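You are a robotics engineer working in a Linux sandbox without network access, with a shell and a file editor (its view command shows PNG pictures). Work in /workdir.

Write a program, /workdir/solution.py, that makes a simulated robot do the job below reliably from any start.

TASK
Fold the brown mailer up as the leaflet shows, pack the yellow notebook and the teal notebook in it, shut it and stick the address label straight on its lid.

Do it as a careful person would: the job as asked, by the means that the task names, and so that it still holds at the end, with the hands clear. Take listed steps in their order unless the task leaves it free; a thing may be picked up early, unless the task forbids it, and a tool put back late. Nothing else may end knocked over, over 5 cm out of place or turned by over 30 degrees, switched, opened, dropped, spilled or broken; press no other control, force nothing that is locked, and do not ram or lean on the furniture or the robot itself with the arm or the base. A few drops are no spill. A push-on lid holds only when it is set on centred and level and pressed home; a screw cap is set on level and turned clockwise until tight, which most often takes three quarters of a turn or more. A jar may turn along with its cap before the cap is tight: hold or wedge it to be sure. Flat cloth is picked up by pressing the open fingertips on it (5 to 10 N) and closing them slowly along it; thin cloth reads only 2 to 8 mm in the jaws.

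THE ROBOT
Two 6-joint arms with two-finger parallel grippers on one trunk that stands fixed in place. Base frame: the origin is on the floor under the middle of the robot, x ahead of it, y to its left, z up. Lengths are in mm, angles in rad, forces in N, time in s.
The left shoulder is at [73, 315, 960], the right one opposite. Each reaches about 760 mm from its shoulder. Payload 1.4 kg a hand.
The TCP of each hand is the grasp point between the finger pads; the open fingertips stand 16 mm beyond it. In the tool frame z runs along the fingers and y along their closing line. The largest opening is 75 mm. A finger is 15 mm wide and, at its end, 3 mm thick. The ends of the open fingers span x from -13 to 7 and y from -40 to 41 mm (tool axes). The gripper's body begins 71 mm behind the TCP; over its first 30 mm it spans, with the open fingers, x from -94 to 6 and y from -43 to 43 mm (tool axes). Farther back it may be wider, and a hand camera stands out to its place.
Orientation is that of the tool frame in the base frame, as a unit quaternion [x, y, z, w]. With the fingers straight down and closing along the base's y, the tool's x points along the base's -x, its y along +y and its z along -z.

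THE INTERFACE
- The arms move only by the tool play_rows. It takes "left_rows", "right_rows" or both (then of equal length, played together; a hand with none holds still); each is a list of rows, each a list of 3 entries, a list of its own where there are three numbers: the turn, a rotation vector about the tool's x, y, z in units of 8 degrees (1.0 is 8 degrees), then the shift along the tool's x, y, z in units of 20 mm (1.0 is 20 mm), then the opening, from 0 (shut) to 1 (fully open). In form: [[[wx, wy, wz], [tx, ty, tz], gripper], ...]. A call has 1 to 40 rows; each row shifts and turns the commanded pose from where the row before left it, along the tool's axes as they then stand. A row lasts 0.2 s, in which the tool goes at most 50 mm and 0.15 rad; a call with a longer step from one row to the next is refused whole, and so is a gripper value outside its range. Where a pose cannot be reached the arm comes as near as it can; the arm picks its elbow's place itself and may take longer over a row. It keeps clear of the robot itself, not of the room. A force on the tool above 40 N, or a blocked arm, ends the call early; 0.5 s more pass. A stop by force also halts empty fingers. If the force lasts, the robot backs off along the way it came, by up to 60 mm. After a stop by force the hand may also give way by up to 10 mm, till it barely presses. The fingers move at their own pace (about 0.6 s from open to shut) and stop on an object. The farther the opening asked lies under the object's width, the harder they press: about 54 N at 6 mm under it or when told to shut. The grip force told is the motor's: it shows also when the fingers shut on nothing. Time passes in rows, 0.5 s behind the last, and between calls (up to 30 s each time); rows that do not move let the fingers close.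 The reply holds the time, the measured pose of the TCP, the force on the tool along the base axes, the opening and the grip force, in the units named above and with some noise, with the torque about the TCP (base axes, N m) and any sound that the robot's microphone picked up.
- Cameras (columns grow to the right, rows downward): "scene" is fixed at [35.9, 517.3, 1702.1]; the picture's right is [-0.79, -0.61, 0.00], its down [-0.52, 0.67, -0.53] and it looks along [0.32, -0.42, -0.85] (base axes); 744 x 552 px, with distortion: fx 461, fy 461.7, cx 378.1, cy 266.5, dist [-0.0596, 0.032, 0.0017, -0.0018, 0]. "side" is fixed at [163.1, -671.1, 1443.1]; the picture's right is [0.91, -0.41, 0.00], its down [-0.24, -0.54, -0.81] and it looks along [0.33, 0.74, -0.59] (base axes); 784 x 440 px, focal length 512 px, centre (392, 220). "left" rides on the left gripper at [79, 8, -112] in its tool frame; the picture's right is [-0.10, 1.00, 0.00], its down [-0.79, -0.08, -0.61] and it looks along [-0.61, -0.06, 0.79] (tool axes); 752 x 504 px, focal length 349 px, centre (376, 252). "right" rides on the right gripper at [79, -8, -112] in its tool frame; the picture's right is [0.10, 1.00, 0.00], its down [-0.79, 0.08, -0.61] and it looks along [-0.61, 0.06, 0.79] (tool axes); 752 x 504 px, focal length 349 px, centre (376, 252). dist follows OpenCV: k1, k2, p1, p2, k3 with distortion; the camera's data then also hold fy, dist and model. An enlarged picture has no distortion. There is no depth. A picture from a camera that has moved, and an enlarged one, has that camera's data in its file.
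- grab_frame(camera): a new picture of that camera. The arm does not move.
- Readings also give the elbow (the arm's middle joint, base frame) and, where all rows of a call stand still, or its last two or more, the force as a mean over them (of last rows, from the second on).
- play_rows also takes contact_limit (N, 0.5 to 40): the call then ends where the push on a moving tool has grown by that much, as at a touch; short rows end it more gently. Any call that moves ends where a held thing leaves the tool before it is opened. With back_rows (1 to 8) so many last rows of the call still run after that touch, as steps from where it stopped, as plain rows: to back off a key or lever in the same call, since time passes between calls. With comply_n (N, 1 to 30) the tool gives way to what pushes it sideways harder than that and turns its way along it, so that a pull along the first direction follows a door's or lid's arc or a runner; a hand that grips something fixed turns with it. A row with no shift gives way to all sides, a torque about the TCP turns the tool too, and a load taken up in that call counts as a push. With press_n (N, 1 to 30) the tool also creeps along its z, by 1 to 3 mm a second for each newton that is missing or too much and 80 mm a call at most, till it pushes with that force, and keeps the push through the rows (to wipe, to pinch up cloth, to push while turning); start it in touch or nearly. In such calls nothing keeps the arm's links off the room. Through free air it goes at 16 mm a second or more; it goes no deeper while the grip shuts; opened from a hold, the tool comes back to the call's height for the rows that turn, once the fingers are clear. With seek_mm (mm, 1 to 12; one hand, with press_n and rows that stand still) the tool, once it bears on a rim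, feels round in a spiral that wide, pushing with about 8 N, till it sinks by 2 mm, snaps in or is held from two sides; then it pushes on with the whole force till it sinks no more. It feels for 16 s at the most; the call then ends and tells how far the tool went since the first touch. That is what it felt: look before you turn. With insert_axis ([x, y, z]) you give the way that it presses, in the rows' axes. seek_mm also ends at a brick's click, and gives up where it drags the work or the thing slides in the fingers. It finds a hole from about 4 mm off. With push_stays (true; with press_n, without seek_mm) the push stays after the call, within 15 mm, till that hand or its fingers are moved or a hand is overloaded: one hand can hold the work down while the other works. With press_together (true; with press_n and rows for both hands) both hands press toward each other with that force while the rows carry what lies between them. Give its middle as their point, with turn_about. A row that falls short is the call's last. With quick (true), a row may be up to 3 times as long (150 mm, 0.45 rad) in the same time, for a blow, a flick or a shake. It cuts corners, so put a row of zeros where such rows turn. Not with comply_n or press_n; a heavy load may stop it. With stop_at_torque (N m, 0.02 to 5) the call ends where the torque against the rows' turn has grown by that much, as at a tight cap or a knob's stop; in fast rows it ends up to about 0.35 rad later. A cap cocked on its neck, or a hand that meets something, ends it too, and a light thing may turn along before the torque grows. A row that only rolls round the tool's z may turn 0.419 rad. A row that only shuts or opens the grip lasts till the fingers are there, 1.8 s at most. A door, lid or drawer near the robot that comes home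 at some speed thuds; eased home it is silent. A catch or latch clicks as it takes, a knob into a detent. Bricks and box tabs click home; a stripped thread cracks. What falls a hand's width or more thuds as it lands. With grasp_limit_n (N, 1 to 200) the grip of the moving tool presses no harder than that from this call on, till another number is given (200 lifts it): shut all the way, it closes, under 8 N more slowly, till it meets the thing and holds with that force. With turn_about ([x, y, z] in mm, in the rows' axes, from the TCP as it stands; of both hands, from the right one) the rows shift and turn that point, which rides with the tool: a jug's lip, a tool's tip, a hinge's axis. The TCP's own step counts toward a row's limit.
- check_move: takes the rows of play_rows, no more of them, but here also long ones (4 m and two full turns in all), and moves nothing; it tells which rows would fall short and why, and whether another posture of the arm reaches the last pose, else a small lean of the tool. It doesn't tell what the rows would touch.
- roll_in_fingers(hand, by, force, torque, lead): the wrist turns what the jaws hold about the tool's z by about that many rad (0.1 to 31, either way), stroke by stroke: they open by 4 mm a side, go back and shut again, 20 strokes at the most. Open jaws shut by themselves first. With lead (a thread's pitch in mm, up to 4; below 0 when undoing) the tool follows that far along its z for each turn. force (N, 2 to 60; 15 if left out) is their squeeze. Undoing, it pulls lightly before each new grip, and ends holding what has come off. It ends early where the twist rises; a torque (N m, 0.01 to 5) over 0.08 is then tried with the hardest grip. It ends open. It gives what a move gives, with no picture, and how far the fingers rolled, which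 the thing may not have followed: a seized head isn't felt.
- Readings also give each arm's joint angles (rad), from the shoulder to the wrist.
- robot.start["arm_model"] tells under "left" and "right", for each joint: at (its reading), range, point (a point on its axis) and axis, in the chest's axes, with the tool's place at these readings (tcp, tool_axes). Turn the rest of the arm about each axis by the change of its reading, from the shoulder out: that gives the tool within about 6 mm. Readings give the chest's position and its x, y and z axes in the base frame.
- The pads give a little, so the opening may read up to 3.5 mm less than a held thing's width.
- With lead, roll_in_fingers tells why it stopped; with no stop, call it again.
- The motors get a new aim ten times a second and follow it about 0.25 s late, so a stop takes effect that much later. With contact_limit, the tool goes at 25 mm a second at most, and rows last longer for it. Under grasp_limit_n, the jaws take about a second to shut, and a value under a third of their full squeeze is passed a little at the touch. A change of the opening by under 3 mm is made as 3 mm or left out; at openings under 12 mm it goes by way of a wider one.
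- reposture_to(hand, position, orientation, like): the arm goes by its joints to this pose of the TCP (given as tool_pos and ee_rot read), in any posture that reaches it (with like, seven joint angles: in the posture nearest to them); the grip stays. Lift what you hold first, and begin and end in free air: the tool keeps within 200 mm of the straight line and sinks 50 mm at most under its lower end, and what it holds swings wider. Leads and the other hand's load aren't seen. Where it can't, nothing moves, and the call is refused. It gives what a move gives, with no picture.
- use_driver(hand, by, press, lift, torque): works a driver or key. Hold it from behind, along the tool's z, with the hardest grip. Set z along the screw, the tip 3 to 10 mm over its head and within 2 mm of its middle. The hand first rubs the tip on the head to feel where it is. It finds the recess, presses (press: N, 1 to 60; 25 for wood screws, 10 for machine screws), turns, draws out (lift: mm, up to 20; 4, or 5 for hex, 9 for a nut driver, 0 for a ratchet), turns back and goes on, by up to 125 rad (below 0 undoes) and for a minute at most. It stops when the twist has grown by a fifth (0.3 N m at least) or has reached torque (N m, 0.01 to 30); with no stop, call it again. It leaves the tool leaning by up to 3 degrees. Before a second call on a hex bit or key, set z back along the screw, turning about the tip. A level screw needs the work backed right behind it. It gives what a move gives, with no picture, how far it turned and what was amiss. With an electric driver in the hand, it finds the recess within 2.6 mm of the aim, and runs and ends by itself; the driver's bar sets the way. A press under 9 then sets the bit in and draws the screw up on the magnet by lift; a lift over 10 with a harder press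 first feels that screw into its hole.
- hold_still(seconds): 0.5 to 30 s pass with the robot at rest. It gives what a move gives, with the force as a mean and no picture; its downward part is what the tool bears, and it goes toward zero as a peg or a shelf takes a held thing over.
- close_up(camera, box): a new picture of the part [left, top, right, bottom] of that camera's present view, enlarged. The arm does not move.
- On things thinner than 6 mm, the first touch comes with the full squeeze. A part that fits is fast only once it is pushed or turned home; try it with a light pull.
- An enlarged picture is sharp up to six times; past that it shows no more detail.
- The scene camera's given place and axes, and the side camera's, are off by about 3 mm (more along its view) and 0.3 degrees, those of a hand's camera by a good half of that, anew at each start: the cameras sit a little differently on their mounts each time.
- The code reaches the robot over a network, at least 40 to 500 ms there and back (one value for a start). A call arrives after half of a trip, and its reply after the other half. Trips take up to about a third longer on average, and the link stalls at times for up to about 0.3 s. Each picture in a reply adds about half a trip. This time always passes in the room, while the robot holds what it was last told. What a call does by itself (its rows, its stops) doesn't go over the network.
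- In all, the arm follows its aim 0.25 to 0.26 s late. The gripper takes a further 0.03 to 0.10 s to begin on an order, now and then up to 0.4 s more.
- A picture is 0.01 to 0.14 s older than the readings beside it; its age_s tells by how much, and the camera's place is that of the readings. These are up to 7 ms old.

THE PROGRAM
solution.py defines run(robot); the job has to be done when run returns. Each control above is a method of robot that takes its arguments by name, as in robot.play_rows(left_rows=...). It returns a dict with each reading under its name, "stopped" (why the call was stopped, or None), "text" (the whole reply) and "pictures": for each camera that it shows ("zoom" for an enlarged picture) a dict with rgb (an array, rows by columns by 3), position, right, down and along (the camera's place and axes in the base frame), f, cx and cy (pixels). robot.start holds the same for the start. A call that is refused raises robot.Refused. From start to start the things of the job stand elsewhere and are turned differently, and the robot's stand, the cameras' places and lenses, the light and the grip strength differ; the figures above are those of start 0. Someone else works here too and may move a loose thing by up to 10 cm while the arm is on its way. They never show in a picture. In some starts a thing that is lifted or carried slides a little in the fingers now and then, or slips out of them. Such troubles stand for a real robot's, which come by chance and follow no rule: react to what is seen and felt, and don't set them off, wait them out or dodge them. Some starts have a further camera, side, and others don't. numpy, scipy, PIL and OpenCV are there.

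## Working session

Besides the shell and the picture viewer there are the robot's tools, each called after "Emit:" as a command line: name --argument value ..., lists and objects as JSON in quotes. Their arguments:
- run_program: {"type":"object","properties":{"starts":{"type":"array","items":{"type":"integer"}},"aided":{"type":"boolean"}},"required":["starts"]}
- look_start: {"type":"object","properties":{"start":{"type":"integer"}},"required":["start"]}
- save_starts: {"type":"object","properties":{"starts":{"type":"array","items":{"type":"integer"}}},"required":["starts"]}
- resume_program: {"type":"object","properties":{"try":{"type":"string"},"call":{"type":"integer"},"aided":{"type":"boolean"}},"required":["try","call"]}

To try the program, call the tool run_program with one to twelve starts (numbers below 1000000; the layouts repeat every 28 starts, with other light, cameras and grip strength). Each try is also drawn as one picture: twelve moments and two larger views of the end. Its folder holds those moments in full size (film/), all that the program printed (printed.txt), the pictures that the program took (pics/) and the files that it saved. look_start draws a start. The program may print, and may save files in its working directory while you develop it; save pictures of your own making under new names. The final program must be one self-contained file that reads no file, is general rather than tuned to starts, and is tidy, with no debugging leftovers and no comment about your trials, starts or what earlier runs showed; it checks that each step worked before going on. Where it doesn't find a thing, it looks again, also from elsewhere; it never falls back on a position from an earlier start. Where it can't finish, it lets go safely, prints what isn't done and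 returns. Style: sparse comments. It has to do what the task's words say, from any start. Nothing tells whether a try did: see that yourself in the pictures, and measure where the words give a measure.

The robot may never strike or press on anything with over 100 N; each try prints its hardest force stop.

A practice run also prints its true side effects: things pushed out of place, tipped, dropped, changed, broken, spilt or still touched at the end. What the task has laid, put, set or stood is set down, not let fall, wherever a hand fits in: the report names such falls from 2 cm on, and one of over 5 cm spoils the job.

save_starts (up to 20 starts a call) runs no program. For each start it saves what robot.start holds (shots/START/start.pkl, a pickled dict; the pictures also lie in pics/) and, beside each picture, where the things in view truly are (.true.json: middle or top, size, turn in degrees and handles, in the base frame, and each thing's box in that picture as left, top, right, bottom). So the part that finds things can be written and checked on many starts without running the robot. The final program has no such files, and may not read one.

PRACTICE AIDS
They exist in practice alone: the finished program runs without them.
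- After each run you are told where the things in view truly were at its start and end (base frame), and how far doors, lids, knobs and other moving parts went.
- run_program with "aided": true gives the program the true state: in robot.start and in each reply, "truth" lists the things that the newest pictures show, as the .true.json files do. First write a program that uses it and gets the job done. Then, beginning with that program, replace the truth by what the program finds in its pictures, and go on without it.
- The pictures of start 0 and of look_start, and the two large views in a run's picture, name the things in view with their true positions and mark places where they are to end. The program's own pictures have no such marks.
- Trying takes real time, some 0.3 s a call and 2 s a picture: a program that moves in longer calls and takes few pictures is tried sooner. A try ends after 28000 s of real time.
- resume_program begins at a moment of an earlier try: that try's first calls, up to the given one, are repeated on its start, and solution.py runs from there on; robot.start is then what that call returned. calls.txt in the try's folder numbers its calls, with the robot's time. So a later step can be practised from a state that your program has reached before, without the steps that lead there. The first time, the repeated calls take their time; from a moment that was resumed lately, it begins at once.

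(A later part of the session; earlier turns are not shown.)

```bash
cd /workdir; cat job.py; cat dev.py mk.py n.sh
```

```text
class Job(Folder):
    """Packs, shuts and labels the folded mailer, and leads through all steps."""
    # The front fingertip's y and height, the hand's lean and its opening, as a notebook is let down along that finger.
    RUNGS = ((8, 54.5, 40, 14), (3.5, 53, 36, 30), (-15.5, 35.5, 24, 50), (-22, 23, 22, 58), (-26, 7, 20, 62), (-39, 7, 11, 62), (-39, 75, 11, 62))

    def __init__(self, robot):
        super().__init__(robot)
        self.packed, self.labelled, self.source = [], False, None

    def face(self, *stations, shun=()):
        self.settle((0, -90, stations), shun=shun)

    def pack(self, colour):
        """Stands a notebook in the mailer and lowers it along the front finger."""
        rig, floor = self.rig, 1.5 + 8 * len(self.packed)
        side = 1 if self.holder[1, 3] > 0 else -1
        hand, arm = HANDS[side < 0], rig[HANDS[side < 0]]
        grip = lambda slant: at(tool(0, slant, 180), [0, 0, 23])
        leaning = lambda slant, y, rise: station(self.frame(side), pose(rot(X * np.radians(40)), [0, y, floor + 3 + rise]) @ up(47) @ grip(slant))
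        rung = lambda slant, y, z, lean, width: station(self.frame(side), at(rot(X * np.radians(lean)) @ tool(0, slant, 180), [0, y, floor + z], TIP - width / 2 * Y), width / 75)
        book = lambda: self.holder @ pose(rot(Z * np.pi * (self.holder[0, 0] < 0)), SLOTS[colour]) @ np.diag([1., side, 1, 1])
        taking = lambda slant, rise: station(up(rise) @ book(), grip(slant), 0.45)
        self.face(([hand], leaning(20, 45, 60)), ([hand], rung(20, *self.RUNGS[4])), shun=[rig.bodies(hand, taking(25, 0))[0][:16]])
        self.find_holder()
        self.stock(colour)
        card = self.card('floor')
        make = lambda slant: [(s, card) for s in (taking(slant, 105), taking(slant, 0), leaning(slant, 45, 60))] + [(rung(slant, *r), []) for r in self.RUNGS[2:6]]
        _, (slant,) = rig.either(make, [20], [25], [hand])
        self.stock()
        rig.travel(hand, *taking(slant, 50)[:2])
        rig.go(hand, taking(slant, 0), rest=2)
        rig.jaws(hand, 0, grasp_limit_n=40)
        self.note('gripped ' + self.told(colour), hand)  #DEV
        self.stock(colour)
        self.source = taking(slant, 0)[0]
        arm.load = [(BOOK, inv(self.source) @ self.holder @ pose(None, SLOTS[colour]))]
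        self.check_grip(hand)
        rig.go(hand, taking(slant, 30)[0], taking(slant, 105)[0], step=15)
        self.check_grip(hand)
        rig.travel(hand, leaning(slant, 45, 60)[0], 0)
        self.note('above ' + self.told(colour), hand)  #DEV
        self.check_grip(hand)
        rig.go(hand, leaning(slant, 50, 6), leaning(slant, 56, 0), rest=2)
        arm.load = []
        for r in self.RUNGS:
            rig.go(hand, rung(slant, *r), step=8, grasp_limit_n=200)
            self.note(f'rung {r[0]} ' + self.told(colour), hand)  #DEV
        self.waiting.remove(colour)
        marks = patch(colour, 1, np.linspace(-40, 40, 7), np.linspace(-5, 30, 5), floor + 8.5)
        seen = likeness([self.eyes.regard(hand, self.B, marks)], marks, self.B)
        print('packed', colour, seen)  #DEV
        if seen < 0.4:
            raise Stuck(f'the {colour} notebook does not show in the mailer')
        self.packed.append(colour)

    def check_grip(self, hand):
        if not 3.5 < self.rig[hand].width < 12:
            raise Stuck('the notebook is not in the fingers')

    def clasp(self, side, name, point, heading, opening, back=0, **angles):
        """The station with a panel between the jaws; heading is the fingers' direction in the flat blank."""
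        P = panel_poses(np.eye(4), {**self.seen_from(side), **angles})[name]
        way = rot(Z * np.radians(heading))
        return station(self.frame(side), P @ at(aim(way @ X, way @ Y), np.array([*point, 0]) - back * way @ X), opening)

    def pin(self, side, stations):
        """The hand from the other side presses on the notebooks."""
        hand = HANDS[side > 0]
        self.face(*[([hand], s) for s in stations()], ([other(hand)], self.press(side, 'lid')))
        self.rig.park(hand)
        card = self.card('floor', back=self.angles['back'])
        self.hold_down(other(hand), side, 'lid', [(self.rig.bodies(hand, s), card) for s in stations()])

    def twist(self, hand, name, way, most):
        """Takes a flap of the lid between the jaws and turns it in."""
        rig, start = self.rig, self.angles[name]
        rig.travel(hand, way(start, 0.6, 45)[0], 0.6)
        self.expect(**{name: (0, 0.54 * most, 80)})
        rig.go(hand, way(start, 0.6), rest=2)
        rig.jaws(hand, 0, grasp_limit_n=45)
        self.note('gripped', hand)  #DEV
        rig.go(hand, *[way(angle, 0) for angle in np.linspace(start, most, 9)], rest=12)
        self.note('twisted', hand)  #DEV
        rig.go(hand, *[way(angle, 0) for angle in np.linspace(most, 0.57 * most, 4)])
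        rig.jaws(hand, 0.35, grasp_limit_n=200)
        rig.go(hand, way(0.57 * most, 0.35, 45))

    def nip(self, side, name, crease, outward, heading, leans, length, gap, force, outcome):
        """Wipes a half-folded flap on toward the lid and squeezes it to a gap there, so that it springs back less."""
        rig, hand, turn = self.rig, HANDS[side > 0], rot(Z * np.radians(heading))
        P = panel_poses(np.eye(4), self.angles)['lid']

        def way(ahead, high, push=0, behind=2.0, lean=leans[-1]):
            R = rot(X * np.radians(max(0, lean - self.angles['lid']))) @ P[:3, :3] @ aim(turn @ X, turn @ Y)
            T = at(R, apply(P, np.r_[crease, ahead] + (high + 3) * outward), TIP - (ahead + behind) / 2 * Y * np.sign(R[1, 1]))
            return station(self.frame(side), T, (ahead + behind) / 75, -push * force * np.round(P[:3, :3] @ outward))

        def arc(angle, push, behind):
            _, high, ahead = length * radial(angle)[0] - 10 * radial(max(angle, leans[0] + 7))[0]
            return way(ahead, high + 2, push, behind, np.interp(angle, [60, 105], leans))

        start = min(self.angles[name], 95)
        T, opening, _ = arc(start, 0, 14)
        self.approach(hand, pose(None, 22 * self.frame(side)[:3, :3] @ P[:3, :3] @ outward) @ T, opening)
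        self.expect(**{name: (30, outcome, 125)}, lid=tuple(self.angles['lid'] + np.array([-10, 0, 12])))
        for part in (np.linspace(start, 105, 7), (118, 130, 142)):
            pushes = [min(1, (angle - start) / 15, 1.05 * radial(angle)[0][2] + (angle < 90)) for angle in part]
            rig.go(hand, *[arc(angle, push, np.interp(angle, [90, 105, 120], [14, 7, 2])) for angle, push in zip(part, pushes)], step=5, turn=0.08)
            self.note('arc', hand)  #DEV
        rig.go(hand, way(19, 4 - length, 0.45), way(19, -length, 0.2), step=4, rest=1)
        self.note('wiped', hand)  #DEV
        rig.go(hand, way(gap, -length, 0.1), step=2, grasp_limit_n=35)
        rig.wait(9)
        self.note('nipped', hand)  #DEV
        rig.go(hand, way(length + 9, -length + 4, 0, 4), step=4, grasp_limit_n=200)
        rig.go(hand, way(length + 9, 25, 0, 8))

    def fold_wing(self, side):
        hand, name = HANDS[side > 0], 'wing' + 'LR'[side > 0]
        way = lambda angle, *rest: self.clasp(side, 'wingR', (110, 192), 226, *rest, wingR=angle)
        self.pin(side, lambda: [way(112, 0), way(0, 0.6, 45)])
        if self.angles[name] < 45:
            self.twist(hand, name, way, 112)
            self.look([hand])
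        if self.angles[name] >= 40:
            self.nip(side, name, (87.3, 182), X, 214, (0, 0), 39, 19, 4.5, 90)
        self.lift(other(hand), 70)

    def fold_tuck(self):
        way = lambda angle, *rest: self.clasp(1, 'tuck', (25, 255), 232, *rest, tuck=angle, lid=np.interp(angle, [0, 50, 88], [self.angles['lid'], 7, -7]))
        self.pin(1, lambda: [way(88, 0), way(60, 0)])
        self.twist('right', 'tuck', way, 88)
        self.expect(lid=tuple(self.angles['lid'] + np.array([-12, -2, 8])))
        self.lift('left', 70)

    def nip_tuck(self):
        self.face(*[(['right'], self.clasp(1, 'tuck', (10, 255), 232, 0.5, tuck=angle)) for angle in (10, 60)])
        self.rig.park('left')
        self.nip(1, 'tuck', (10, 232), Y, 232, (60, 12), 43, 2, 6, 104)

    def shut_way(self, angle, force=0, rise=0):
        ridge = apply(panel_poses(np.eye(4), {**self.angles, 'lid': angle})['lid'], [5, 232, 0])
        behind, ahead = np.interp(angle, [5, 35, 55, 70], [4, 13, 20, 23]), np.interp(angle, [5, 35, 55, 70, 85], [24, 15, 8, 5, 14])
        low, opening = np.interp(angle, [5, 35, 55, 70, 80, 90], [5, 13, 11, 6.5, 2.5, -1.5]), (behind + ahead) / 75
        R = rot(X * np.radians(np.interp(angle, [5, 25], [10, 0]))) @ tool(180, np.interp(angle, [10, 70], [38, 20]), 0)
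        return station(self.B, standing(R, ridge + [0, (behind - ahead) / 2, rise - low], opening), opening, -force * Z)

    def shut(self):
        """Two fingertips astride the lid's front crease bear down on it, which doesn't push the mailer away."""
        rig, hand, way = self.rig, 'right', self.shut_way
        self.face(*[([hand], way(angle, 4)) for angle in (5, 45, 90)])
        rig.park('left')
        start = self.angles['lid']
        self.approach(hand, *way(start, 0, 30)[:2])
        self.expect(lid=(0, 90, 95))
        rig.go(hand, way(start), way(start, 4), step=8)
        for part in np.array_split(np.linspace(start, 92, 19)[1:], 6):
            rig.go(hand, *[way(angle, np.interp(angle, [25, 50], [4, 3])) for angle in part], step=6, rest=1)
            self.note(f'lid {part[-1]:.0f}', hand)  #DEV
        rig.go(hand, way(92, 6), way(92, 12), rest=5)
        rig.wait(8)
        self.note('pressed', hand)  #DEV
        rig.go(hand, way(92), way(92, 0, 15), way(92, 0, 70), step=6)

    def on_lid(self):
        return self.B @ pose(None, [0, 1.75, 49.5])

    def laying(self, grip, lay, height, back=0.0):
        """The tool pose that holds the label's near end over its place while the far end lies on the lid."""
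        slide = 73.5 - np.sqrt(73.5 ** 2 - min(height, 73.5 * np.sin(np.radians(lay + 5))) ** 2)
        return self.on_lid() @ pose(rot(-X * np.radians(lay)), [0, slide - back - 31, height]) @ grip

    def take_label(self, hand):
        """Takes the label by its overhang and peels it off; returns the grip on it and the slope at which to lay it."""
        rig, found = self.rig, []
        grip = lambda slant, camera: at(rot(Z * np.radians(slant)) @ aim(Y, camera * X), 0 * Z)
        taking = lambda G, pitch, bend, shift=0 * Z: self.feeder @ pose(None, np.add([0, bend, 73.5], shift)) @ pose(rot(-X * np.radians(pitch))) @ pose(None, (-31 - bend) * Y) @ G
        mate = rig.bodies(other(hand), (rig.home(other(hand)), 1, 0 * Z))
        for camera in (-rig[hand].s, rig[hand].s):
            def make(pitch, slant, lay):
                G = grip(slant, camera)
                poses = [(taking(G, pitch, -31), 0.48), (taking(G, pitch, -31) @ up(-30), 0.48), (taking(G, pitch, -18, [0, -25, 45]), 0)]
                poses += [(self.laying(G, lay, *place), 0) for place in ((6, 0), (75, 0), (10, 30))]
                return [((T, opening, 0 * Z), mate, []) for T, opening in poses]

            found.append((*rig.fit(hand, make, [36, 15 * rig[hand].s, 33], [24, 30, 20]), camera))
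            if found[-1][0] > 5:
                break
        mark, (pitch, slant, lay), camera = max(found, key=lambda option: option[0])
        if mark == -np.inf:
            raise Stuck('there is no room to take the label')
        G = grip(slant, camera)
        rig.park(other(hand))
        rig.travel(hand, taking(G, pitch, -31) @ up(-30), 0.48, rest=3)
        view = self.eyes.shoot(hand)
        for edge in (4, 1.5):
            seen, self.feeder = polish([view], label_marks(edge), self.feeder, (edge / 2, edge / 4), 0.5)
        self.found('label near', self.feeder, [seen])  #DEV
        if seen < 0.15:
            self.feeder[2, 3] = TABLE + 1.5
            raise Stuck('the label is not where it was')
        rig.go(hand, taking(G, pitch, -31), step=8, rest=2)
        rig.go(hand, (taking(G, pitch, -18), 0.1), step=2, grasp_limit_n=25)
        rig.jaws(hand, 0)
        self.note('gripped ' + self.told_label(), hand)  #DEV
        self.source = taking(G, pitch, -18)
        rig.go(hand, *[taking(G, pitch, -18, shift) for shift in ([0, -8, 18], [0, -16, 42], [0, -21, 68])], step=5, rest=1)
        self.note('peeled ' + self.told_label(), hand)  #DEV
        rig[hand].load = [(LABEL, inv(G) @ pose(None, 31 * Y))]
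        return G, lay

    def measure_grip(self, hand, G):
        """The grip on the label as the other hand's camera sees it, against the lid."""
        arm = self.rig[hand]
        load, arm.load, T = arm.load, [], arm.true() @ inv(G) @ pose(None, 31 * Y)
        self.rig.things['label'] = [(LABEL, T)]
        try:
            view = self.eyes.regard(other(hand), T, label_marks(3, 1.5), normal=unit(Z - 0.6 * Y))
        finally:
            arm.load = load
            del self.rig.things['label']
        for edge in (8, 4, 1.5):
            seen, T = polish([view], label_marks(edge, 1.5, 'white'), T, (edge / 2, edge / 4))
        self.found('label held', T, [seen])  #DEV
        if seen < 0.35:
            raise Stuck('the label is not in the fingers')
        return pose(None, 31 * Y) @ inv(T) @ arm.true()

    def label(self):
        rig = self.rig
        hand = HANDS[int(self.feeder[1, 3] < 0)]
        side, helper = -rig[hand].s, other(hand)
        pressing = lambda force: lambda x: station(self.on_lid() @ np.diag([side, 1., 1, 1]), standing(tool(*x[2:]), [*x[:2], 0]), 0, -force * Z)
        self.face(([helper], pressing(6)([-5, 18, 0, 25, 300])), ([hand], (self.laying(at(aim(Y, side * X), 0 * Z), 40, 6), 0, 0 * Z)))
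        self.find_feeder()
        G, lay = self.take_label(hand)
        rig.travel(hand, self.laying(G, lay, 73.5 * np.sin(np.radians(lay + 5)) + 22), 0, rest=3, pace=0.6)
        self.note('above ' + self.told_label(), hand)  #DEV
        G = self.measure_grip(hand, G)
        way = lambda height, back=0, opening=0: (self.laying(G, lay, height, back), opening, 0 * Z)
        mates = [(rig.bodies(hand, s), []) for s in (way(5), way(70), way(12, 0, 0.25), way(12, 35, 0.25))]
        self.hold(helper, pressing(7), [-62, 15, 0, 30, 300], [12, 27, 60, 20, 70], mates)
        self.expect(lid=(20, 90, 95))
        rig[hand].load = []
        for height in (55, 35, 20, 5):
            rig.go(hand, way(height), step=5, rest=1)
            self.note(f'down {height} ' + self.told_label(), hand)  #DEV
        self.lift(helper, 12)
        self.hold(helper, pressing(6), [-5, 20, 0, 28, 300], [10, 10, 60, 18, 70], mates[:1] + mates[2:])
        rig.go(hand, way(9, 0, 0.2), rest=3, grasp_limit_n=200)
        rig.go(hand, way(9, 35, 0.2), step=3, rest=1)
        self.note('let go ' + self.told_label(), hand, helper)  #DEV
        self.lift(helper, 30)
        rig.park(hand)
        self.smooth_label(helper, side)

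    def smooth_label(self, hand, side):
        """Dabs the label down row by row, since wiping would drag the mailer along, and checks where it is."""
        rig, lid = self.rig, self.on_lid()
        way = lambda lean, y, rise=0, force=0: station(lid @ np.diag([side, 1., 1, 1]), standing(tool(90, lean, 270), [0, y, rise], 0.45), 0.45, -force * Z)
        _, (lean,) = rig.either(lambda lean: [(way(lean, y, 0, 6), []) for y in (36, -36)], [15], [25], [hand])
        rig.travel(hand, *way(lean, 36, 20)[:2])
        rig.go(hand, *[way(lean, y, *moment) for y in np.linspace(36, -36, 8) for moment in ((6, 0), (0, 0), (0, 7), (0, 7), (0, 0), (6, 0))], step=8)
        self.note('dabbed ' + self.told_label(), hand)  #DEV
        self.lift(hand)
        self.look([hand])
        T = self.on_lid()
        view = self.eyes.regard(hand, T, label_marks(3, 1.5))
        for edge in (10, 5, 1.5):
            seen, T = polish([view], label_marks(edge, 1.5, 'white'), T, (edge / 2, edge / 4))
        off = inv(self.on_lid()) @ T
        self.found('label stuck', T, [seen, *off[:2, 3], np.degrees(yaw_of(off))])  #DEV
        self.labelled = seen > 0.5
        if self.labelled and (np.hypot(*off[:2, 3]) > 12 or abs(yaw_of(off)) > 0.14):
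            print('Not done well: the label is off the middle of the lid, or askew.')

    def let_go(self):
        """After a mishap: puts back what a hand holds, opens the fingers and lifts both hands."""
        rig = self.rig
        for hand, arm in rig.arms.items():
            with contextlib.suppress(Stuck):
                if arm.load and (arm.width > 3.5 or arm.load[0][0] is LABEL):
                    if np.linalg.norm((arm.true() - self.source)[:3, 3]) > 20:
                        rig.travel(hand, up(105) @ self.source)
                    rig.go(hand, self.source, step=8)
            arm.load, arm.tip = [], TIP
            with contextlib.suppress(Stuck):
                rig.go(hand, (arm.true(), min(1, max(arm.grip, arm.width / 75 + 0.2)), 0 * Z), rest=2, grasp_limit_n=200)
                if arm.true()[2, 3] < TABLE + 210:
                    self.lift(hand, 70)
        if self.holder is not None:
            self.stock()

    def step(self, what, done, move, *numbers):
        """Makes a move, looks at what came of it, and makes it again until it has worked."""
        for attempt in range(5):
            if done():
                return
            self.wary = not attempt
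            self.begin(what, attempt)  #DEV
            try:
                move(*numbers)
            except Stuck as trouble:
                print(f'Trying again to {what}: {trouble}.')
                self.let_go()
            with contextlib.suppress(Stuck):
                self.rig.clear()
            if self.rig.floor == TABLE:
                self.look()
        if not done():
            raise Stuck(f'could not {what}')

    def steps(self):
        past = lambda name, angle: lambda: self.angles[name] > angle or self.angles['lid'] > 60
        yield 'find the things', lambda: self.rig.floor == TABLE, self.survey
        yield 'lift the front wall', past('front', 12), self.pry_front
        yield 'fold the back wall', past('back', 76), self.fold_back
        yield 'fold the front wall', past('front', 76), self.fold_front
        for side in (1, -1):
            yield 'fold a side wall', lambda: 'LR'[side > 0] in self.locked, self.fold_side, side
        for colour in SLOTS:
            yield f'pack the {colour} notebook', lambda: colour not in self.waiting, self.pack, colour
        for side in (-1, 1):
            yield 'fold a wing of the lid', past('wing' + 'LR'[side > 0], 85), self.fold_wing, side
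        yield 'bend the tuck flap', past('tuck', 35), self.fold_tuck
        yield 'fold the tuck flap', past('tuck', 97), self.nip_tuck
        yield 'shut the lid', lambda: self.angles['lid'] > 85, self.shut
        yield 'stick the label on', lambda: self.labelled, self.label
        yield 'shut the lid', lambda: self.angles['lid'] > 85, self.shut


def run(robot):
    job = Job(robot)
    try:
        for step in job.steps():
            job.step(*step)
    except (Stuck, robot.Refused) as trouble:
        print(f'Not done, nor what comes after it: {trouble}.')
        job.let_go()
    with contextlib.suppress(Stuck):
        job.rig.clear()


import pickle, time, io, base64, zlib, traceback
_out=[]
def print(*a): _out.append(' '.join(str(x) for x in a))
class Log:
    def __init__(s,robot):
        s.r=robot; s.start=robot.start; s.Refused=robot.Refused; s.n=0; s.truth={}; s.fresh=set(); s.log=[('start',{},s.strip(robot.start))]
    def strip(s,r):
        s.fresh={t['name'] for t in r.get('truth',[])}
        for t in r.get('truth',[]): s.truth[t['name']]=t
        d={k:v for k,v in r.items() if k!='pictures'}
        d['pictures']={c:{k:v for k,v in p.items() if k!='rgb'} for c,p in r.get('pictures',{}).items()}
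        return d
    def __getattr__(s,n):
        f=getattr(s.r,n)
        def g(**k):
            r=f(**k); s.n+=1
            for l in r.get('text','').split('\n'):
                if 'out of reach' in l or 'sound' in l or 'stopped' in l or 'heard' in l or 'click' in l: print(f'  [{s.n}]',l[:12],'..',l[-110:])
            s.log.append((n,k,s.strip(r))); return r
        return g
def freeze(obj):
    class P(pickle.Pickler):
        def persistent_id(s,o):
            if isinstance(o,Log): return 'robot'
            if isinstance(o,type) and globals().get(o.__name__) is o and o is not Rot: return 'c'+o.__name__
            if isinstance(o,np.ndarray) and o.size>150000: return 'big'
    b=io.BytesIO(); P(b,4).dump(obj); return zlib.compress(b.getvalue())
def thaw(data,robot):
    class U(pickle.Unpickler):
        def persistent_load(s,p): return robot if p=='robot' else None if p=='big' else globals()[p[1:]]
    return U(io.BytesIO(zlib.decompress(data))).load()
SHORT={'front wall':'front','back wall':'back','lid':'lid','tuck flap':'tuck'}
for _s,_t in (('right','R'),('left','L')):
    SHORT.update({_s+' '+a:b+_t for a,b in (('front ear','fear'),('back ear','bear'),('outer wall','outer'),('wall top','top'),('inner wall','inner'),('lid wing','wing'))})
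def true_state(truth,fresh=None):
    m=truth['brown mailer']; A={}; P=[[0,0,0]]; Q=[m['centre']]
    for k,t in truth.items():
        if k[13:] in SHORT: A[SHORT[k[13:]]]=t['now']
    for k,t in truth.items():
        n=SHORT.get(k[13:])
        if n and PANELS[n][0]=='floor' and (fresh is None or k in fresh): P.append(PANELS[n][1]); Q.append(t['pivot'])
    P,Q=np.array(P,float),np.array(Q,float); y0=np.radians(m['yaw'])
    x,_=solve(lambda x:(apply(flat_pose(*x),P)-Q)[:,:2].ravel(),[*m['centre'][:2],y0],[.1,.1,.001],(np.r_[m['centre'][:2],y0],[9,9,.015]),scale=1)
    return flat_pose(*x),A
def felt(a):
    links=a.links(a.q); tip=apply(links[-1]@a.tool,TIP)
    J=np.array([np.cross(T[:3,:3]@ax,tip-apply(T,p))/1000 for T,ax,p in zip(links,a.axes,a.points)])
    tau=a.STIFF*(a.ik(a.cmd)[0]-a.q-a.DRAG*a.way); w=1/(a.STIFF*a.DRAG)
    return np.linalg.lstsq(J*w[:,None],tau*w,rcond=None)[0]
KEYS=['x','y','yaw']+NAMES[1:]
def diff(a,b,lim=1.9): return ' '.join(f'{k}{d:+.1f}' for k,d in zip(KEYS,a-b) if abs(d)>(lim if k not in KEYS[:3] else .9))
class Dev(Job):
    G=np.eye(4); HELP=True
    def state(s):
        r=s.rig.robot; B,A=true_state(r.truth,r.fresh); return s.G@B,A
    def note(s,tag,*hands):
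        r=s.rig.robot; rep=s.rig.reply; t=f"{tag} #{r.n}"
        if 'brown mailer' in r.truth and s.B is not None:
            B,A=s.state(); m=r.truth['brown mailer']
            t+=f" B=({B[0,3]:.1f},{B[1,3]:.1f},{np.degrees(yaw_of(B)):.1f}"+(f" z{m['centre'][2]:.0f} t{m['tilt']}" if m['tilt'] or m['centre'][2]>762 else '')+") "
            old=s.__dict__.setdefault('said',{})
            t+=' '.join(f'{k}={v:.0f}' for k,v in A.items() if abs(v-old.get(k,0))>.9); old.update({k:v for k,v in A.items() if abs(v-old.get(k,0))>.9})
        for h in hands:
            a=s.rig[h]; R=s.B[:3,:3]
            e=(apply(a.true(),TIP)-apply(a.goal,TIP))@R if a.goal is not None else None
            t+=f" |{h[0]} e={e} F={felt(a)@R} w={a.width:.0f}"
        print(t)
    def begin(s,what,attempt): print(f"== {what} {attempt} #{s.rig.robot.n} t={s.rig.reply['t']:.0f} real={time.time()-T0:.0f} cpu={time.process_time():.0f}")
    def looked(s,q,fit,views,sure):
        r=s.rig.robot; t=f"look q={q:.2f} n={fit.sought.sum():.0f} {''.join(v.camera[:2] for v in views)}{'' if sure else ' unsure'}"
        LOOKS.append(dict(n=r.n,shots=[v.shot for v in views],mean=fit.mean,sigma=fit.sigma,loose=dict(s.loose),locked=list(s.locked),state=fit.state.copy(),B=s.B,angles=dict(s.angles),q=q))
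        if 'brown mailer' not in r.truth: return print(t,fit.state[:3],{k:round(fit.state[KEYS.index(k)]) for k in s.loose})
        B,A=s.state(); fresh={SHORT.get(k[13:]) for k in r.fresh}
        true=np.r_[B[:2,3],fit.state[2]+np.degrees(wrap(yaw_of(B)-np.radians(fit.state[2]))),[A[n] if n in fresh and fit.sigma[KEYS.index(n)]>.5 else fit.state[KEYS.index(n)] for n in NAMES[1:]]]
        LOOKS[-1]['true']=true; d=np.abs(fit.state-true); t+=' err: '+diff(fit.state,true)
        if s.HELP and 'brown mailer' in r.fresh and q>.6 and (d[:3].max()>6 or d[3:].max()>12): fit.state[:]=true; t+=' OVERRIDE'
        s.note(t)
    def glanced(s,t): print(f'glance {t.found.sum():.0f}/{t.sought.sum():.0f}',diff(t.state,t.mean))
    def found(s,what,T,seen):
        r=s.rig.robot; t=f'found {what} #{r.n} {T[:3,3]} {np.degrees(yaw_of(T)):.1f} {np.round(np.array(seen,float),2).tolist()}'
        if 'label' in what and 'address label' in r.truth:
            l=r.truth['address label']; c=apply(s.G,l['centre']); p=T[:3,3]+(73.5*Z if what in('label','label near') else 0)
            t+=f" err {p-c} {np.degrees(wrap(yaw_of(T)-yaw_of(s.G)-np.radians(l['yaw']))):.1f}"
        if 'holder' in what:
            for c in s.waiting:
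                if c+' notebook' in r.truth: t+=f" {c} {(apply(T,SLOTS[c])-apply(s.G,r.truth[c+' notebook']['centre']))@T[:3,:3]}"
        print(t)
    def told(s,name):
        t=s.rig.robot.truth.get(name+' notebook'); return f"{apply(inv(s.B)@s.G,t['centre'])} tilt{t['tilt']}" if t else ''
    def told_label(s):
        t=s.rig.robot.truth.get('address label')
        if not t or 'brown mailer' not in s.rig.robot.truth: return ''
        B=inv(s.G)@s.state()[0]; return f"L{apply(inv(B),t['centre'])} yaw{np.degrees(wrap(np.radians(t['yaw'])-yaw_of(B))):.0f} tilt{t['tilt']}"
    def find_holder(s,views=()):
        r=s.rig.robot
        if len(views) and 'brown mailer' in r.truth: s.G=s.B@inv(true_state(r.truth)[0]); print('G',(s.B-true_state(r.truth)[0])[:2,3],np.degrees(yaw_of(s.G)).round(2))
        Job.find_holder(s,views)
_shoot=Eyes.shoot
def shoot(eyes,camera,*a,**k):
    v=_shoot(eyes,camera,*a,**k); r=eyes.robot; v.shot=len(SHOTS)
    SHOTS.append(dict(n=r.n,camera=camera,T=v.T,gain=v.gain,hidden=np.packbits(v.hidden>0),q={h:(eyes.rig[h].q,eyes.rig[h].width,eyes.rig[h].errors) for h in HANDS},truth=dict(r.truth),fresh=r.fresh))
    return v
SHOTS=[]; LOOKS=[]; Eyes.shoot=shoot; T0=time.time(); UNTIL=None
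def keep(robot,job):
    pickle.dump(robot.log,open('log.pkl','wb')); open('shots.pkl','wb').write(zlib.compress(pickle.dumps((SHOTS,job and job.G,LOOKS)))); open('notes.txt','w').write('\n'.join(_out)+'\n')
def run(robot):
    robot=Log(robot); job=None
    try:
        if STATE:
            job,robot.n,robot.truth=thaw(base64.b64decode(STATE),robot); job.rig.take(robot.start); robot.strip(robot.start)
        else: job=Dev(robot)
        for k,step in enumerate(job.steps()):
            if step[1](): continue
            if UNTIL and k>UNTIL: break
            job.step(*step)
            if not k: print('rim',job.rig.rim,'depth',job.depth,job.rig.depth)
            job.rig.take(robot.hold_still(seconds=.5))
            open(f'ck_{k}_{robot.n}.pkl','wb').write(freeze((job,robot.n,robot.truth)))
        job.rig.clear(); job.begin('END',0); job.note(job.told_label()+job.told('teal')+job.told('yellow'))
    except Stuck as e: print('STUCK',e)
    except Exception: print(traceback.format_exc()[-1200:])
    finally: keep(robot,job)
"""mk.py steps.py [run# [start] ck#]  -> solution.py"""
import sys,glob,base64
SRC='core model vis arm solid plan track sight bench fold job'.split()
def source(steps,ck=None):
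    st=base64.b64encode(open(ck,'rb').read()).decode() if ck else ''
    return ''.join(open(f'/workdir/{f}.py').read() for f in SRC+['dev'])+open(steps).read()+f'\nSTATE={st!r}\n'
def find(args):
    if not args: return None
    run=f'runs/{int(args[0]):03d}_'+(f'start{args[1]}' if len(args)>2 else '*')
    return glob.glob(f'{run}/ck_{args[-1]}_*.pkl')[0]
if __name__=='__main__':
    ck=find(sys.argv[2:]); open('solution.py','w').write(source(sys.argv[1],ck))
    if ck: print('try',ck.split('/')[1],'call',ck[:-4].split('_')[-1])
# n.sh run start [width]
python3 - /workdir/runs/0$1_start$2/notes.txt ${3:-190} <<'P'
import sys,re
last=None
for l in open(sys.argv[1]):
    l=re.sub(r' t=\d+','',l.rstrip()); m=re.search(r'B=\([^)]*\)',l)
    if m:
        if m[0]==last: l=l.replace(m[0],'')
        last=m[0]
    print(re.sub(r' +',' ',l).replace('[ ','[')[:int(sys.argv[2])])
P
```

```bash
cd /workdir; bash n.sh 63 13 170 | sed -n 1,140p | cut -c1-170; ls runs/063_start13; tail -5 runs/063_start13/calls.txt
```

```text
== find the things 0 #0 real=0 cpu=1
blank 2.4324565 [541.5 -164.7]
cal scene 0.86 301
cal side 1.0 346
cal left [218, 177, 211, 215, 190, 163, 173, 212, 172]
cal right [170, 187, 200, 213, 145, 219, 209, 187, 211]
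cal [543.8 -163.4] 109.57941062639776 [0.23, 0.16, 0.32, 0.79, 0.36, 0.47, 0.49, 0.62, 0.52, 0.6, 0.28, 0.37, 0.36, 0.79, 0.43, 0.86, 0.35, 0.3, 0.38, 0.32]
G [-0. -1.8] 0.36
found notebook holder #57 [424.8 227.7 761.5] -6.0 [0.36, 0.53] teal [2.6 5.8 0. ] yellow [3.8 5.6 0. ]
found notebook holder #59 [424.8 227.7 761.5] -6.0 [0.36, 0.53, -0.04] teal [2.6 5.8 0. ] yellow [3.8 5.6 0. ]
found notebook holder #62 [424.6 226.8 761.5] -6.0 [0.37, 0.51, -0.04, 0.53] teal [2.4 4.8 0. ] yellow [3.7 4.6 0. ]
 [64] stopped in r .. 10 (left hand): the arm was blocked (forearm on something outside); the commanded pose is now the measured one
 [65] stopped in r .. 6 (left hand): the arm was blocked (forearm on something outside); the commanded pose is now the measured one
resync left [1.3 6.3 -1.7]
found notebook holder #68 [421.1 221.1 761.5] -4.9 [0.34, 0.38, -0.06, 0.58, 0.25] teal [0.1 -1.2 0. ] yellow [0.2 -1.5 0. ]
found notebook holder #70 [421.1 221.1 761.5] -6.0 [0.34, 0.39, -0.06, 0.58, 0.23, 0.27] teal [-0.4 -1.2 0. ] yellow [0.8 -1.4 0. ]
found notebook holder #72 [421.1 221.1 761.5] -6.0 [0.34, 0.39, -0.06, 0.58, 0.23, 0.27, -0.03] teal [-0.4 -1.2 0. ] yellow [0.8 -1.4 0. ]
found notebook holder #73 [421.1 221.1 761.5] -4.9 [0.34, 0.38, -0.06, 0.58, 0.25, 0.25, -0.03, -0.03] teal [0.1 -1.2 0. ] yellow [0.2 -1.5 0. ]
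Trying again to find the things: the notebook holder is not in sight.
== find the things 1 #77 real=736 cpu=80
blank 2.8469677 [543.1 -166.3]
cal scene 0.88 310
cal side 1.0 346
cal left [264, 202, 171, 184, 207, 224, 166, 158, 185]
cal right [201, 194, 214, 265, 215, 219, 226, 185, 205]
cal [544.2 -162.7] 109.51735053792746 [0.25, 0.17, 0.64, 0.75, 0.66, 0.44, 0.35, 0.74, 0.66, 0.44, 0.35, 0.23, 0.29, 0.32, 0.32, 0.32, 0.51, 0.38, 0.56, 0.41]
 [124] stopped in r .. 3 (left hand): the arm was blocked (forearm on something outside); the commanded pose is now the measured one
G [0.4 -1.1] 0.3
resync left [0.5 2.7 -2.3]
found notebook holder #131 [424. 220.2 761.5] -4.9 [0.45, 0.28] teal [2.4 -2.7 0. ] yellow [2.4 -2.9 0. ]
found notebook holder #133 [424. 220.2 761.5] -4.9 [0.45, 0.28, 0.39] teal [2.4 -2.7 0. ] yellow [2.4 -2.9 0. ]
found notebook holder #136 [424. 220.2 761.5] -4.9 [0.45, 0.28, 0.39, 0.25] teal [2.4 -2.7 0. ] yellow [2.4 -3. 0. ]
found notebook holder #139 [423.1 221.3 761.5] -4.9 [0.45, 0.26, 0.41, 0.23, 0.6] teal [1.4 -1.7 0. ] yellow [1.4 -1.9 0. ]
found notebook holder #141 [423.1 221.3 761.5] -4.9 [0.45, 0.26, 0.41, 0.23, 0.6, 0.13] teal [1.4 -1.7 0. ] yellow [1.4 -1.9 0. ]
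found notebook holder #143 [423.1 221.3 761.5] -4.9 [0.45, 0.26, 0.41, 0.23, 0.6, 0.13, -0.06] teal [1.4 -1.7 0. ] yellow [1.4 -1.9 0. ]
found notebook holder #145 [423.1 221.3 761.5] -4.9 [0.45, 0.26, 0.41, 0.23, 0.6, 0.13, -0.06, -0.04] teal [1.4 -1.7 0. ] yellow [1.4 -1.9 0. ]
Trying again to find the things: the notebook holder is not in sight.
== find the things 2 #149 real=884 cpu=106
blank 2.8538594 [543.7 -165. ]
cal scene 0.88 312
cal side 1.0 346
cal left [266, 165, 176, 213, 196, 190, 197, 195, 195]
cal right [212, 188, 210, 212, 171, 213, 227, 196, 225]
cal [544.5 -162.5] 109.49955261890467 [0.22, 0.17, 0.58, 0.48, 0.73, 0.53, 0.21, 0.2, 1.09, 0.66, 0.48, 0.55, 0.45, 0.34, 0.31, 1.09, 0.6, 0.41, 0.45, 0.28]
 [196] stopped in r .. 8 (left hand): the arm was blocked (forearm on something outside); the commanded pose is now the measured one
 [197] stopped in r .. 6 (left hand): the arm was blocked (forearm on something outside); the commanded pose is now the measured one
resync left [-6.1 3.6 -5.7]
G [0.7 -0.9] 0.28
 [204] stopped in r .. stopped in row 33 (left hand): the arm was blocked; the commanded pose is now the measured one
resync left [1.9 2. -1.1]
found notebook holder #207 [428. 219.9 761.5] -6.0 [0.47, 0.26] teal [5.5 -2.9 0. ] yellow [6.6 -3.1 0. ]
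found notebook holder #209 [426. 220. 761.5] -4.9 [0.47, 0.25, 0.39] teal [4. -3. 0.] yellow [4. -3.3 0. ]
found notebook holder #212 [425. 220.1 761.5] -4.9 [0.46, 0.25, 0.4, 0.55] teal [3. -3. 0.] yellow [3. -3.3 0. ]
found label #216 [547.5 -441.4 761.5] -121.1 [0.87, 0.76] err [0.4 0.5 0. ] -1.4
look q=0.91 n=588 risi err: #220 B=(544.7,-162.5,109.3)
rim 307.5 depth 697.8181586513797 722.8181586513797
== lift the front wall 0 #221 real=1019 cpu=125
settle [544.7 -162.9 109.5] 49592 -> [400 -195 10] 25 13
glance 59/61
dragged #225 B=(492.9,-164.3,97.5) |r e=[-1.1 2.5 -1.7] F=[1.3 4. -11.2] w=75
look q=0.90 n=535 risi err: tuck-2.0 #229 B=(492.7,-164.5,97.3)
settle [492.3 -164.8 97.2] 38764 -> [400 -195 10] 23 16
dragged #232 B=(426.0,-192.7,75.0) |r e=[-3.3 5.1 -1.2] F=[0.2 4.2 -10.6] w=75
look q=0.89 n=544 risi err: #236 B=(426.2,-192.6,75.2)
settle [426. -191.9 74.7] 19917 -> [400 -195 10] 19 18
dragged #239 B=(423.2,-191.5,73.4) |r e=[4.5 17.4 -1.2] F=[-2. -0.8 -9.6] w=75
look q=0.90 n=630 risi err: y-1.5 tuck-2.3 #243 
settle [423.6 -193. 73.3] 19089 -> [400 -195 10] 19 20
dragged #246 B=(421.4,-191.5,72.3) |r e=[-1.2 2.8 -1.3] F=[0.3 1. -10.3] w=75
look q=0.88 n=497 risc err: tuck-2.6 #250 B=(421.4,-191.6,72.2)
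settle [421.3 -191.1 71.8] 18056 -> [400 -195 10] 19 22
dragged #253 B=(419.4,-191.5,70.4) |r e=[-2.6 1.3 -1.4] F=[0.3 0.9 -10.4] w=75
look q=0.91 n=576 risi err: y-1.7 #257 
settle [419.7 -193.2 70.5] 17349 -> [400 -195 10] 19 24
dragged #260 B=(418.4,-191.5,69.6) |r e=[-3.1 1.2 -1.1] F=[0.7 0.9 -10.8] w=75
look q=0.88 n=538 risi err: #264 B=(418.2,-191.5,69.6)
settle [418.2 -191.1 69.4] 16588 -> [400 -195 10] 19 26
dragged #267 B=(415.0,-188.9,68.4) |r e=[-17.3 -13.7 -0.1] F=[3.6 2.6 -12.3] w=75
look q=0.87 n=483 risc err: tuck-2.4 #271 B=(414.9,-188.7,68.3)
settle [414.5 -189.2 68.1] 15772 -> [400 -195 10] 19 28
dragged #274 B=(413.8,-187.5,67.8) |r e=[-20.2 -19.6 0.9] F=[4.3 2.6 -13.4] w=75
look q=0.90 n=537 risi err: #278 B=(413.7,-187.6,67.6)
settle [413.4 -186.9 67.5] 15330 -> [400 -195 10] 19 30
dragged #281 B=(413.4,-187.1,67.2) |r e=[-16.6 -11.8 -0.6] F=[2.8 1.4 -12.7] w=75
look q=0.90 n=490 risi err: #285 B=(413.4,-187.2,67.2)
settle [413.7 -187.7 67.1] 15110 -> [400 -195 10] 19 32
dragged #288 B=(415.0,-189.4,66.4) |r e=[0. 1.4 -1.1] F=[-0.4 -0.4 -10.2] w=75
look q=0.88 n=574 risi err: #292 B=(414.8,-189.2,66.2)
settle [414.3 -189.7 66.3] 14736 -> [400 -195 10] 19 34
dragged #295 B=(416.8,-191.5,65.6) |r e=[-0.3 -0.2 -0.7] F=[-0.2 -0.1 -10.9] w=75
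look q=0.91 n=493 risi err: #299 
settle [417. -191.8 65.4] 14260 -> [400 -195 10] 19 36
dragged #302 B=(415.8,-191.5,64.3) |r e=[-1.6 0.4 -1.4] F=[0.3 0.7 -10.5] w=75
look q=0.89 n=520 risi err: tuck-2.0 #306 B=(415.8,-191.6,64.4)
fit left [22. 28.] -107.4
fit right [42.2 24. ] 7.3
pried 9.2 #310 B=(416.4,-191.7,64.6) front=35 |r e=[-2.8 2.8 -4.6] F=[0.2 2.4 -18.9] w=57
look q=0.87 n=528 risc err: tuck-2.5 innerR+2.1 #315 B=(409.9,-187.1,64.3) front=14
== fold the back wall 0 #316 real=1264 cpu=143
settle [409.8 -187.4 63.9] 12916 -> [400 -195 10] 18 12
glance 73/75
dragged #320 B=(422.6,-196.8,61.4) |r e=[3.3 7.3 -1.1] F=[-1.4 -2.4 -10.1] w=75
look q=0.88 n=518 risi err: #324 B=(423.5,-198.3,61.3)
settle [423.2 -198.8 61.1] 11276 -> [400 -195 10] 18 14
dragged #327 B=(422.9,-197.4,60.4) |r e=[1.4 13. -0.9] F=[-0.9 -0.5 -10.2] w=75
look q=0.91 n=567 risi err: #331 B=(422.9,-197.5,60.3)
settle [422.7 -198.3 60.2] 10878 -> [400 -195 10] 18 16
dragged #334 B=(421.1,-195.5,59.2) |r e=[0.5 8.3 -1.4] F=[-0.8 0.1 -9.8] w=75
look q=0.90 n=521 risi err: #338 B=(421.0,-195.6,59.1)
settle [421.1 -195.9 59. ] 10221 -> [400 -195 10] 18 18
dragged #341 B=(419.8,-194.3,57.7) |r e=[-2. 0.6 -1.6] F=[0.1 1. -9.6] w=75
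look q=0.91 n=572 risi err: y-1.0 #345 
settle [419.5 -195.3 57.5] 9174 -> [400 -195 10] 18 20
dragged #348 B=(419.7,-194.3,56.6) |r e=[0.6 6.1 -1.6] F=[-0.7 -0.2 -9.6] w=75
look q=0.92 n=583 risi err: y-0.9 #352 
settle [419.4 -195.3 56.5] 8746 -> [400 -195 10] 18 22
dragged #355 B=(418.8,-193.7,55.3) |r e=[-2.6 1.5 -1.4] F=[0.2 0.8 -10.1] w=75
look q=0.91 n=556 risi err: #359 B=(418.8,-193.9,55.4)
settle [419. -194.7 55.2] 8236 -> [400 -195 10] 18 24
dragged #362 B=(417.8,-193.9,53.4) |r e=[1.1 5.5 -1.5] F=[-0.8 -0.1 -9.3] w=75
look q=0.85 n=488 risi err: tuck-1.9 innerR+2.7 #366 B=(417.8,-193.9,53.3)
settle [417.5 -194. 53.3] 7072 -> [400 -195 10] 17 26
dragged #369 B=(417.5,-194.5,52.8) |r e=[0.3 17.4 -1.1] F=[-1.6 -2. -9.3] w=75
look q=0.89 n=525 risi err: y+1.3 #373 B=(417.5,-194.5,53.0)
settle [417. -193.2 52.5] 6039 -> [400 -195 10] 17 28
dragged #376 B=(418.9,-196.5,51.9) |r e=[-2.2 19.5 -0.9] F=[-1.5 -2.4 -8.2] w=75
look q=0.79 n=573 risi err: #380 
settle [418.9 -196.3 51.6] 5918 -> [400 -195 10] 17 30
dragged #383 B=(418.4,-196.3,51.4) |r e=[-0.5 18.6 -0.6] F=[-1.3 -1.7 -9.2] w=75
look q=0.91 n=519 risi err: innerL+2.7 #387 B=(418.4,-196.7,51.4)
settle [418.2 -197.3 51.2] 5863 -> [400 -195 10] 17 32
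dragged #390 B=(418.2,-196.7,51.0) |r e=[-3.6 20. -0.2] F=[-0.9 -1.7 -9.7] w=75
look q=0.90 n=407 risi err: innerL+2.8 #394 
settle [417.5 -196.6 50.8] 5804 -> [400 -195 10] 17 34
dragged #397 B=(416.9,-195.7,50.3) |r e=[-1.5 15.2 -1.1] F=[-1.1 -1.3 -9.3] w=75
look q=0.87 n=547 risi err: #401 B=(417.0,-195.8,50.3)
fit right [1.7 -31. 125. 55.1 16.8] 3.6
Trying again to fold the back wall: there is no room for the right hand.
look q=0.92 n=474 lesi err: topR-1.9 innerR+2.6 #410 
== fold the back wall 1 #410 real=1466 cpu=164
calls.txt
ck_0_221.pkl
ck_1_316.pkl
film
film.png
log.pkl
notes.txt
pics
printed.txt
shots.pkl
solution.py
546 1307.5 s grab_frame
547 1318.8 s play_rows
548 1319.0 s grab_frame
549 1330.7 s play_rows
550 1330.9 s grab_frame
```

View /workdir/runs/063_start13/film.png

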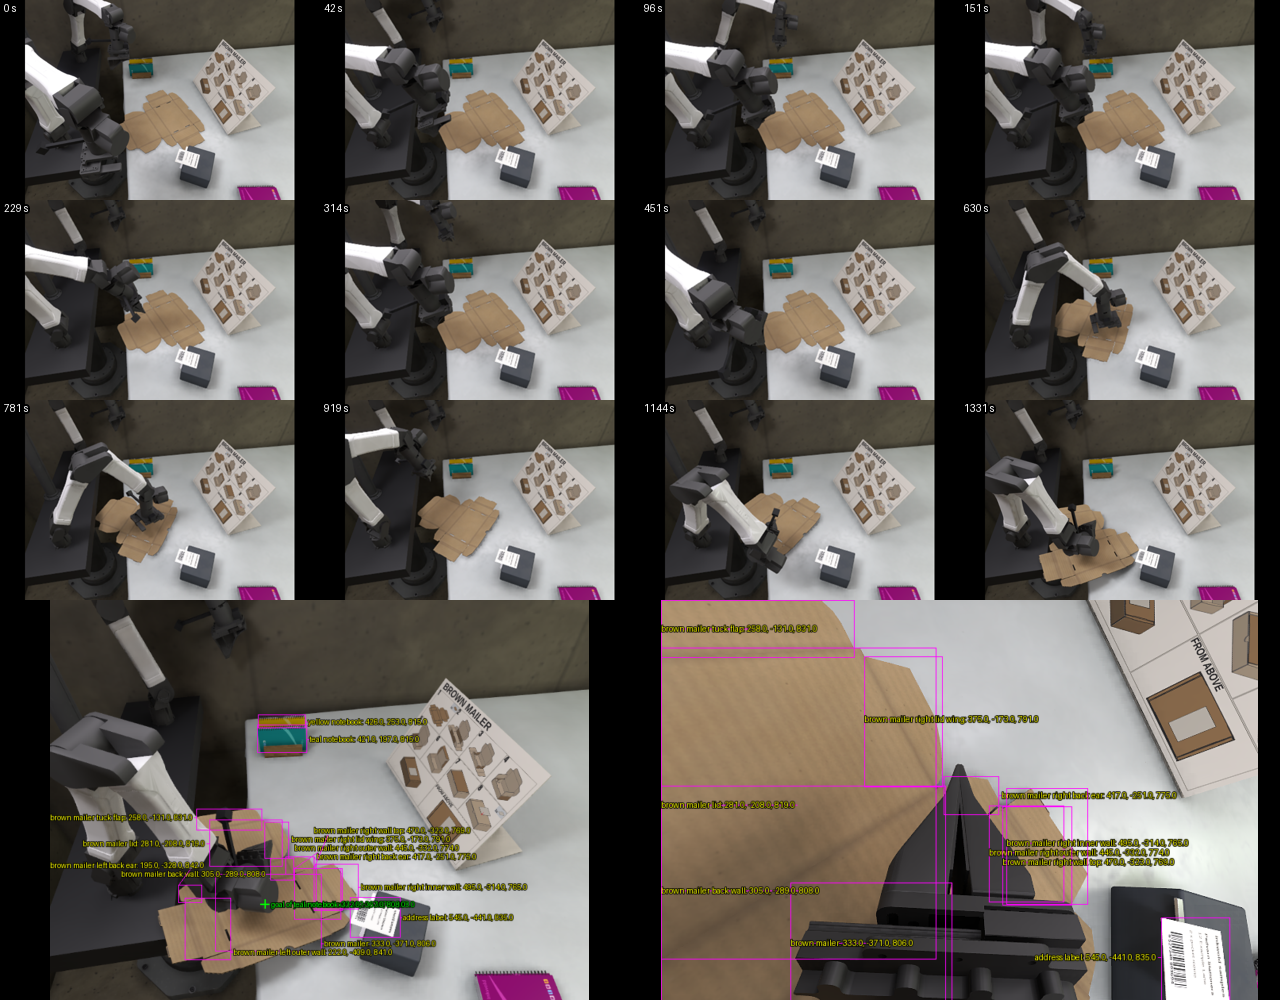

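```bash
cd /workdir; bash n.sh 63 13 150 | sed -n '141,400p' | grep -v '^look' | cut -c1-130 | awk 'NR%2==1' | head -60
```

```text
settle [416.9 -196.2 50. ] 5689 -> [400 -195 10] 17 10
settle [416.9 -196.6 49.3] 5557 -> [400 -195 10] 17 12
settle [415.4 -196.1 48. ] 5490 -> [400 -195 10] 17 14
settle [415.3 -196.1 47.6] 5477 -> [400 -195 10] 17 16
settle [415.6 -196.3 47.4] 5445 -> [400 -195 10] 17 18
settle [415.2 -195.7 46.1] 4884 -> [400 -195 10] 17 20
settle [415.3 -194.5 45.7] 4757 -> [400 -195 10] 17 22
settle [415. -194.6 45. ] 4628 -> [400 -195 10] 17 24
settle [414.2 -196.5 44.5] 4000 -> [400 -195 10] 16 26
settle [412.8 -195.8 44. ] 3632 -> [400 -195 10] 16 28
settle [414.2 -195.3 43.2] 3477 -> [400 -195 10] 16 30
settle [413.9 -195.3 42.4] 2777 -> [400 -195 10] 16 32
fit right [-20. -33.8 120.9 55.1 14.9] 11.4
pried #508 B=(413.9,-195.7,42.4) tuck=3 lid=16 back=24 |l e=[4.2 -5.7 0.2] F=[-1.2 -2.7 -0.8] w=75
under #515 |l e=[0.9 19. 8.3] F=[-0.4 -0.3 0.4] w=0 |r e=[-6.3 -4.7 -6.5] F=[0.3 2.5 -21.7] w=0
sweep 51 lag 3 rho 215/195 R 0.5 #517 
sweep 87 lag 4 rho 186/167 R 2.2 #519 
sweep 105 lag 7 rho 145/136 R 2.4 #521 
sweep 105 lag 7 rho 146/136 R 2.4 #523 
sweep 142 lag 86 rho 11/36 R 6.0 #526 back=5
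sweep 99 lag 2 rho 171/146 R 4.9 #528 
sweep 117 lag 7 rho 95/88 R 6.5 #530 
sweep 124 lag 10 rho 61/60 R 9.1 #532 
 [537] heard: thud .. heard: thud
```

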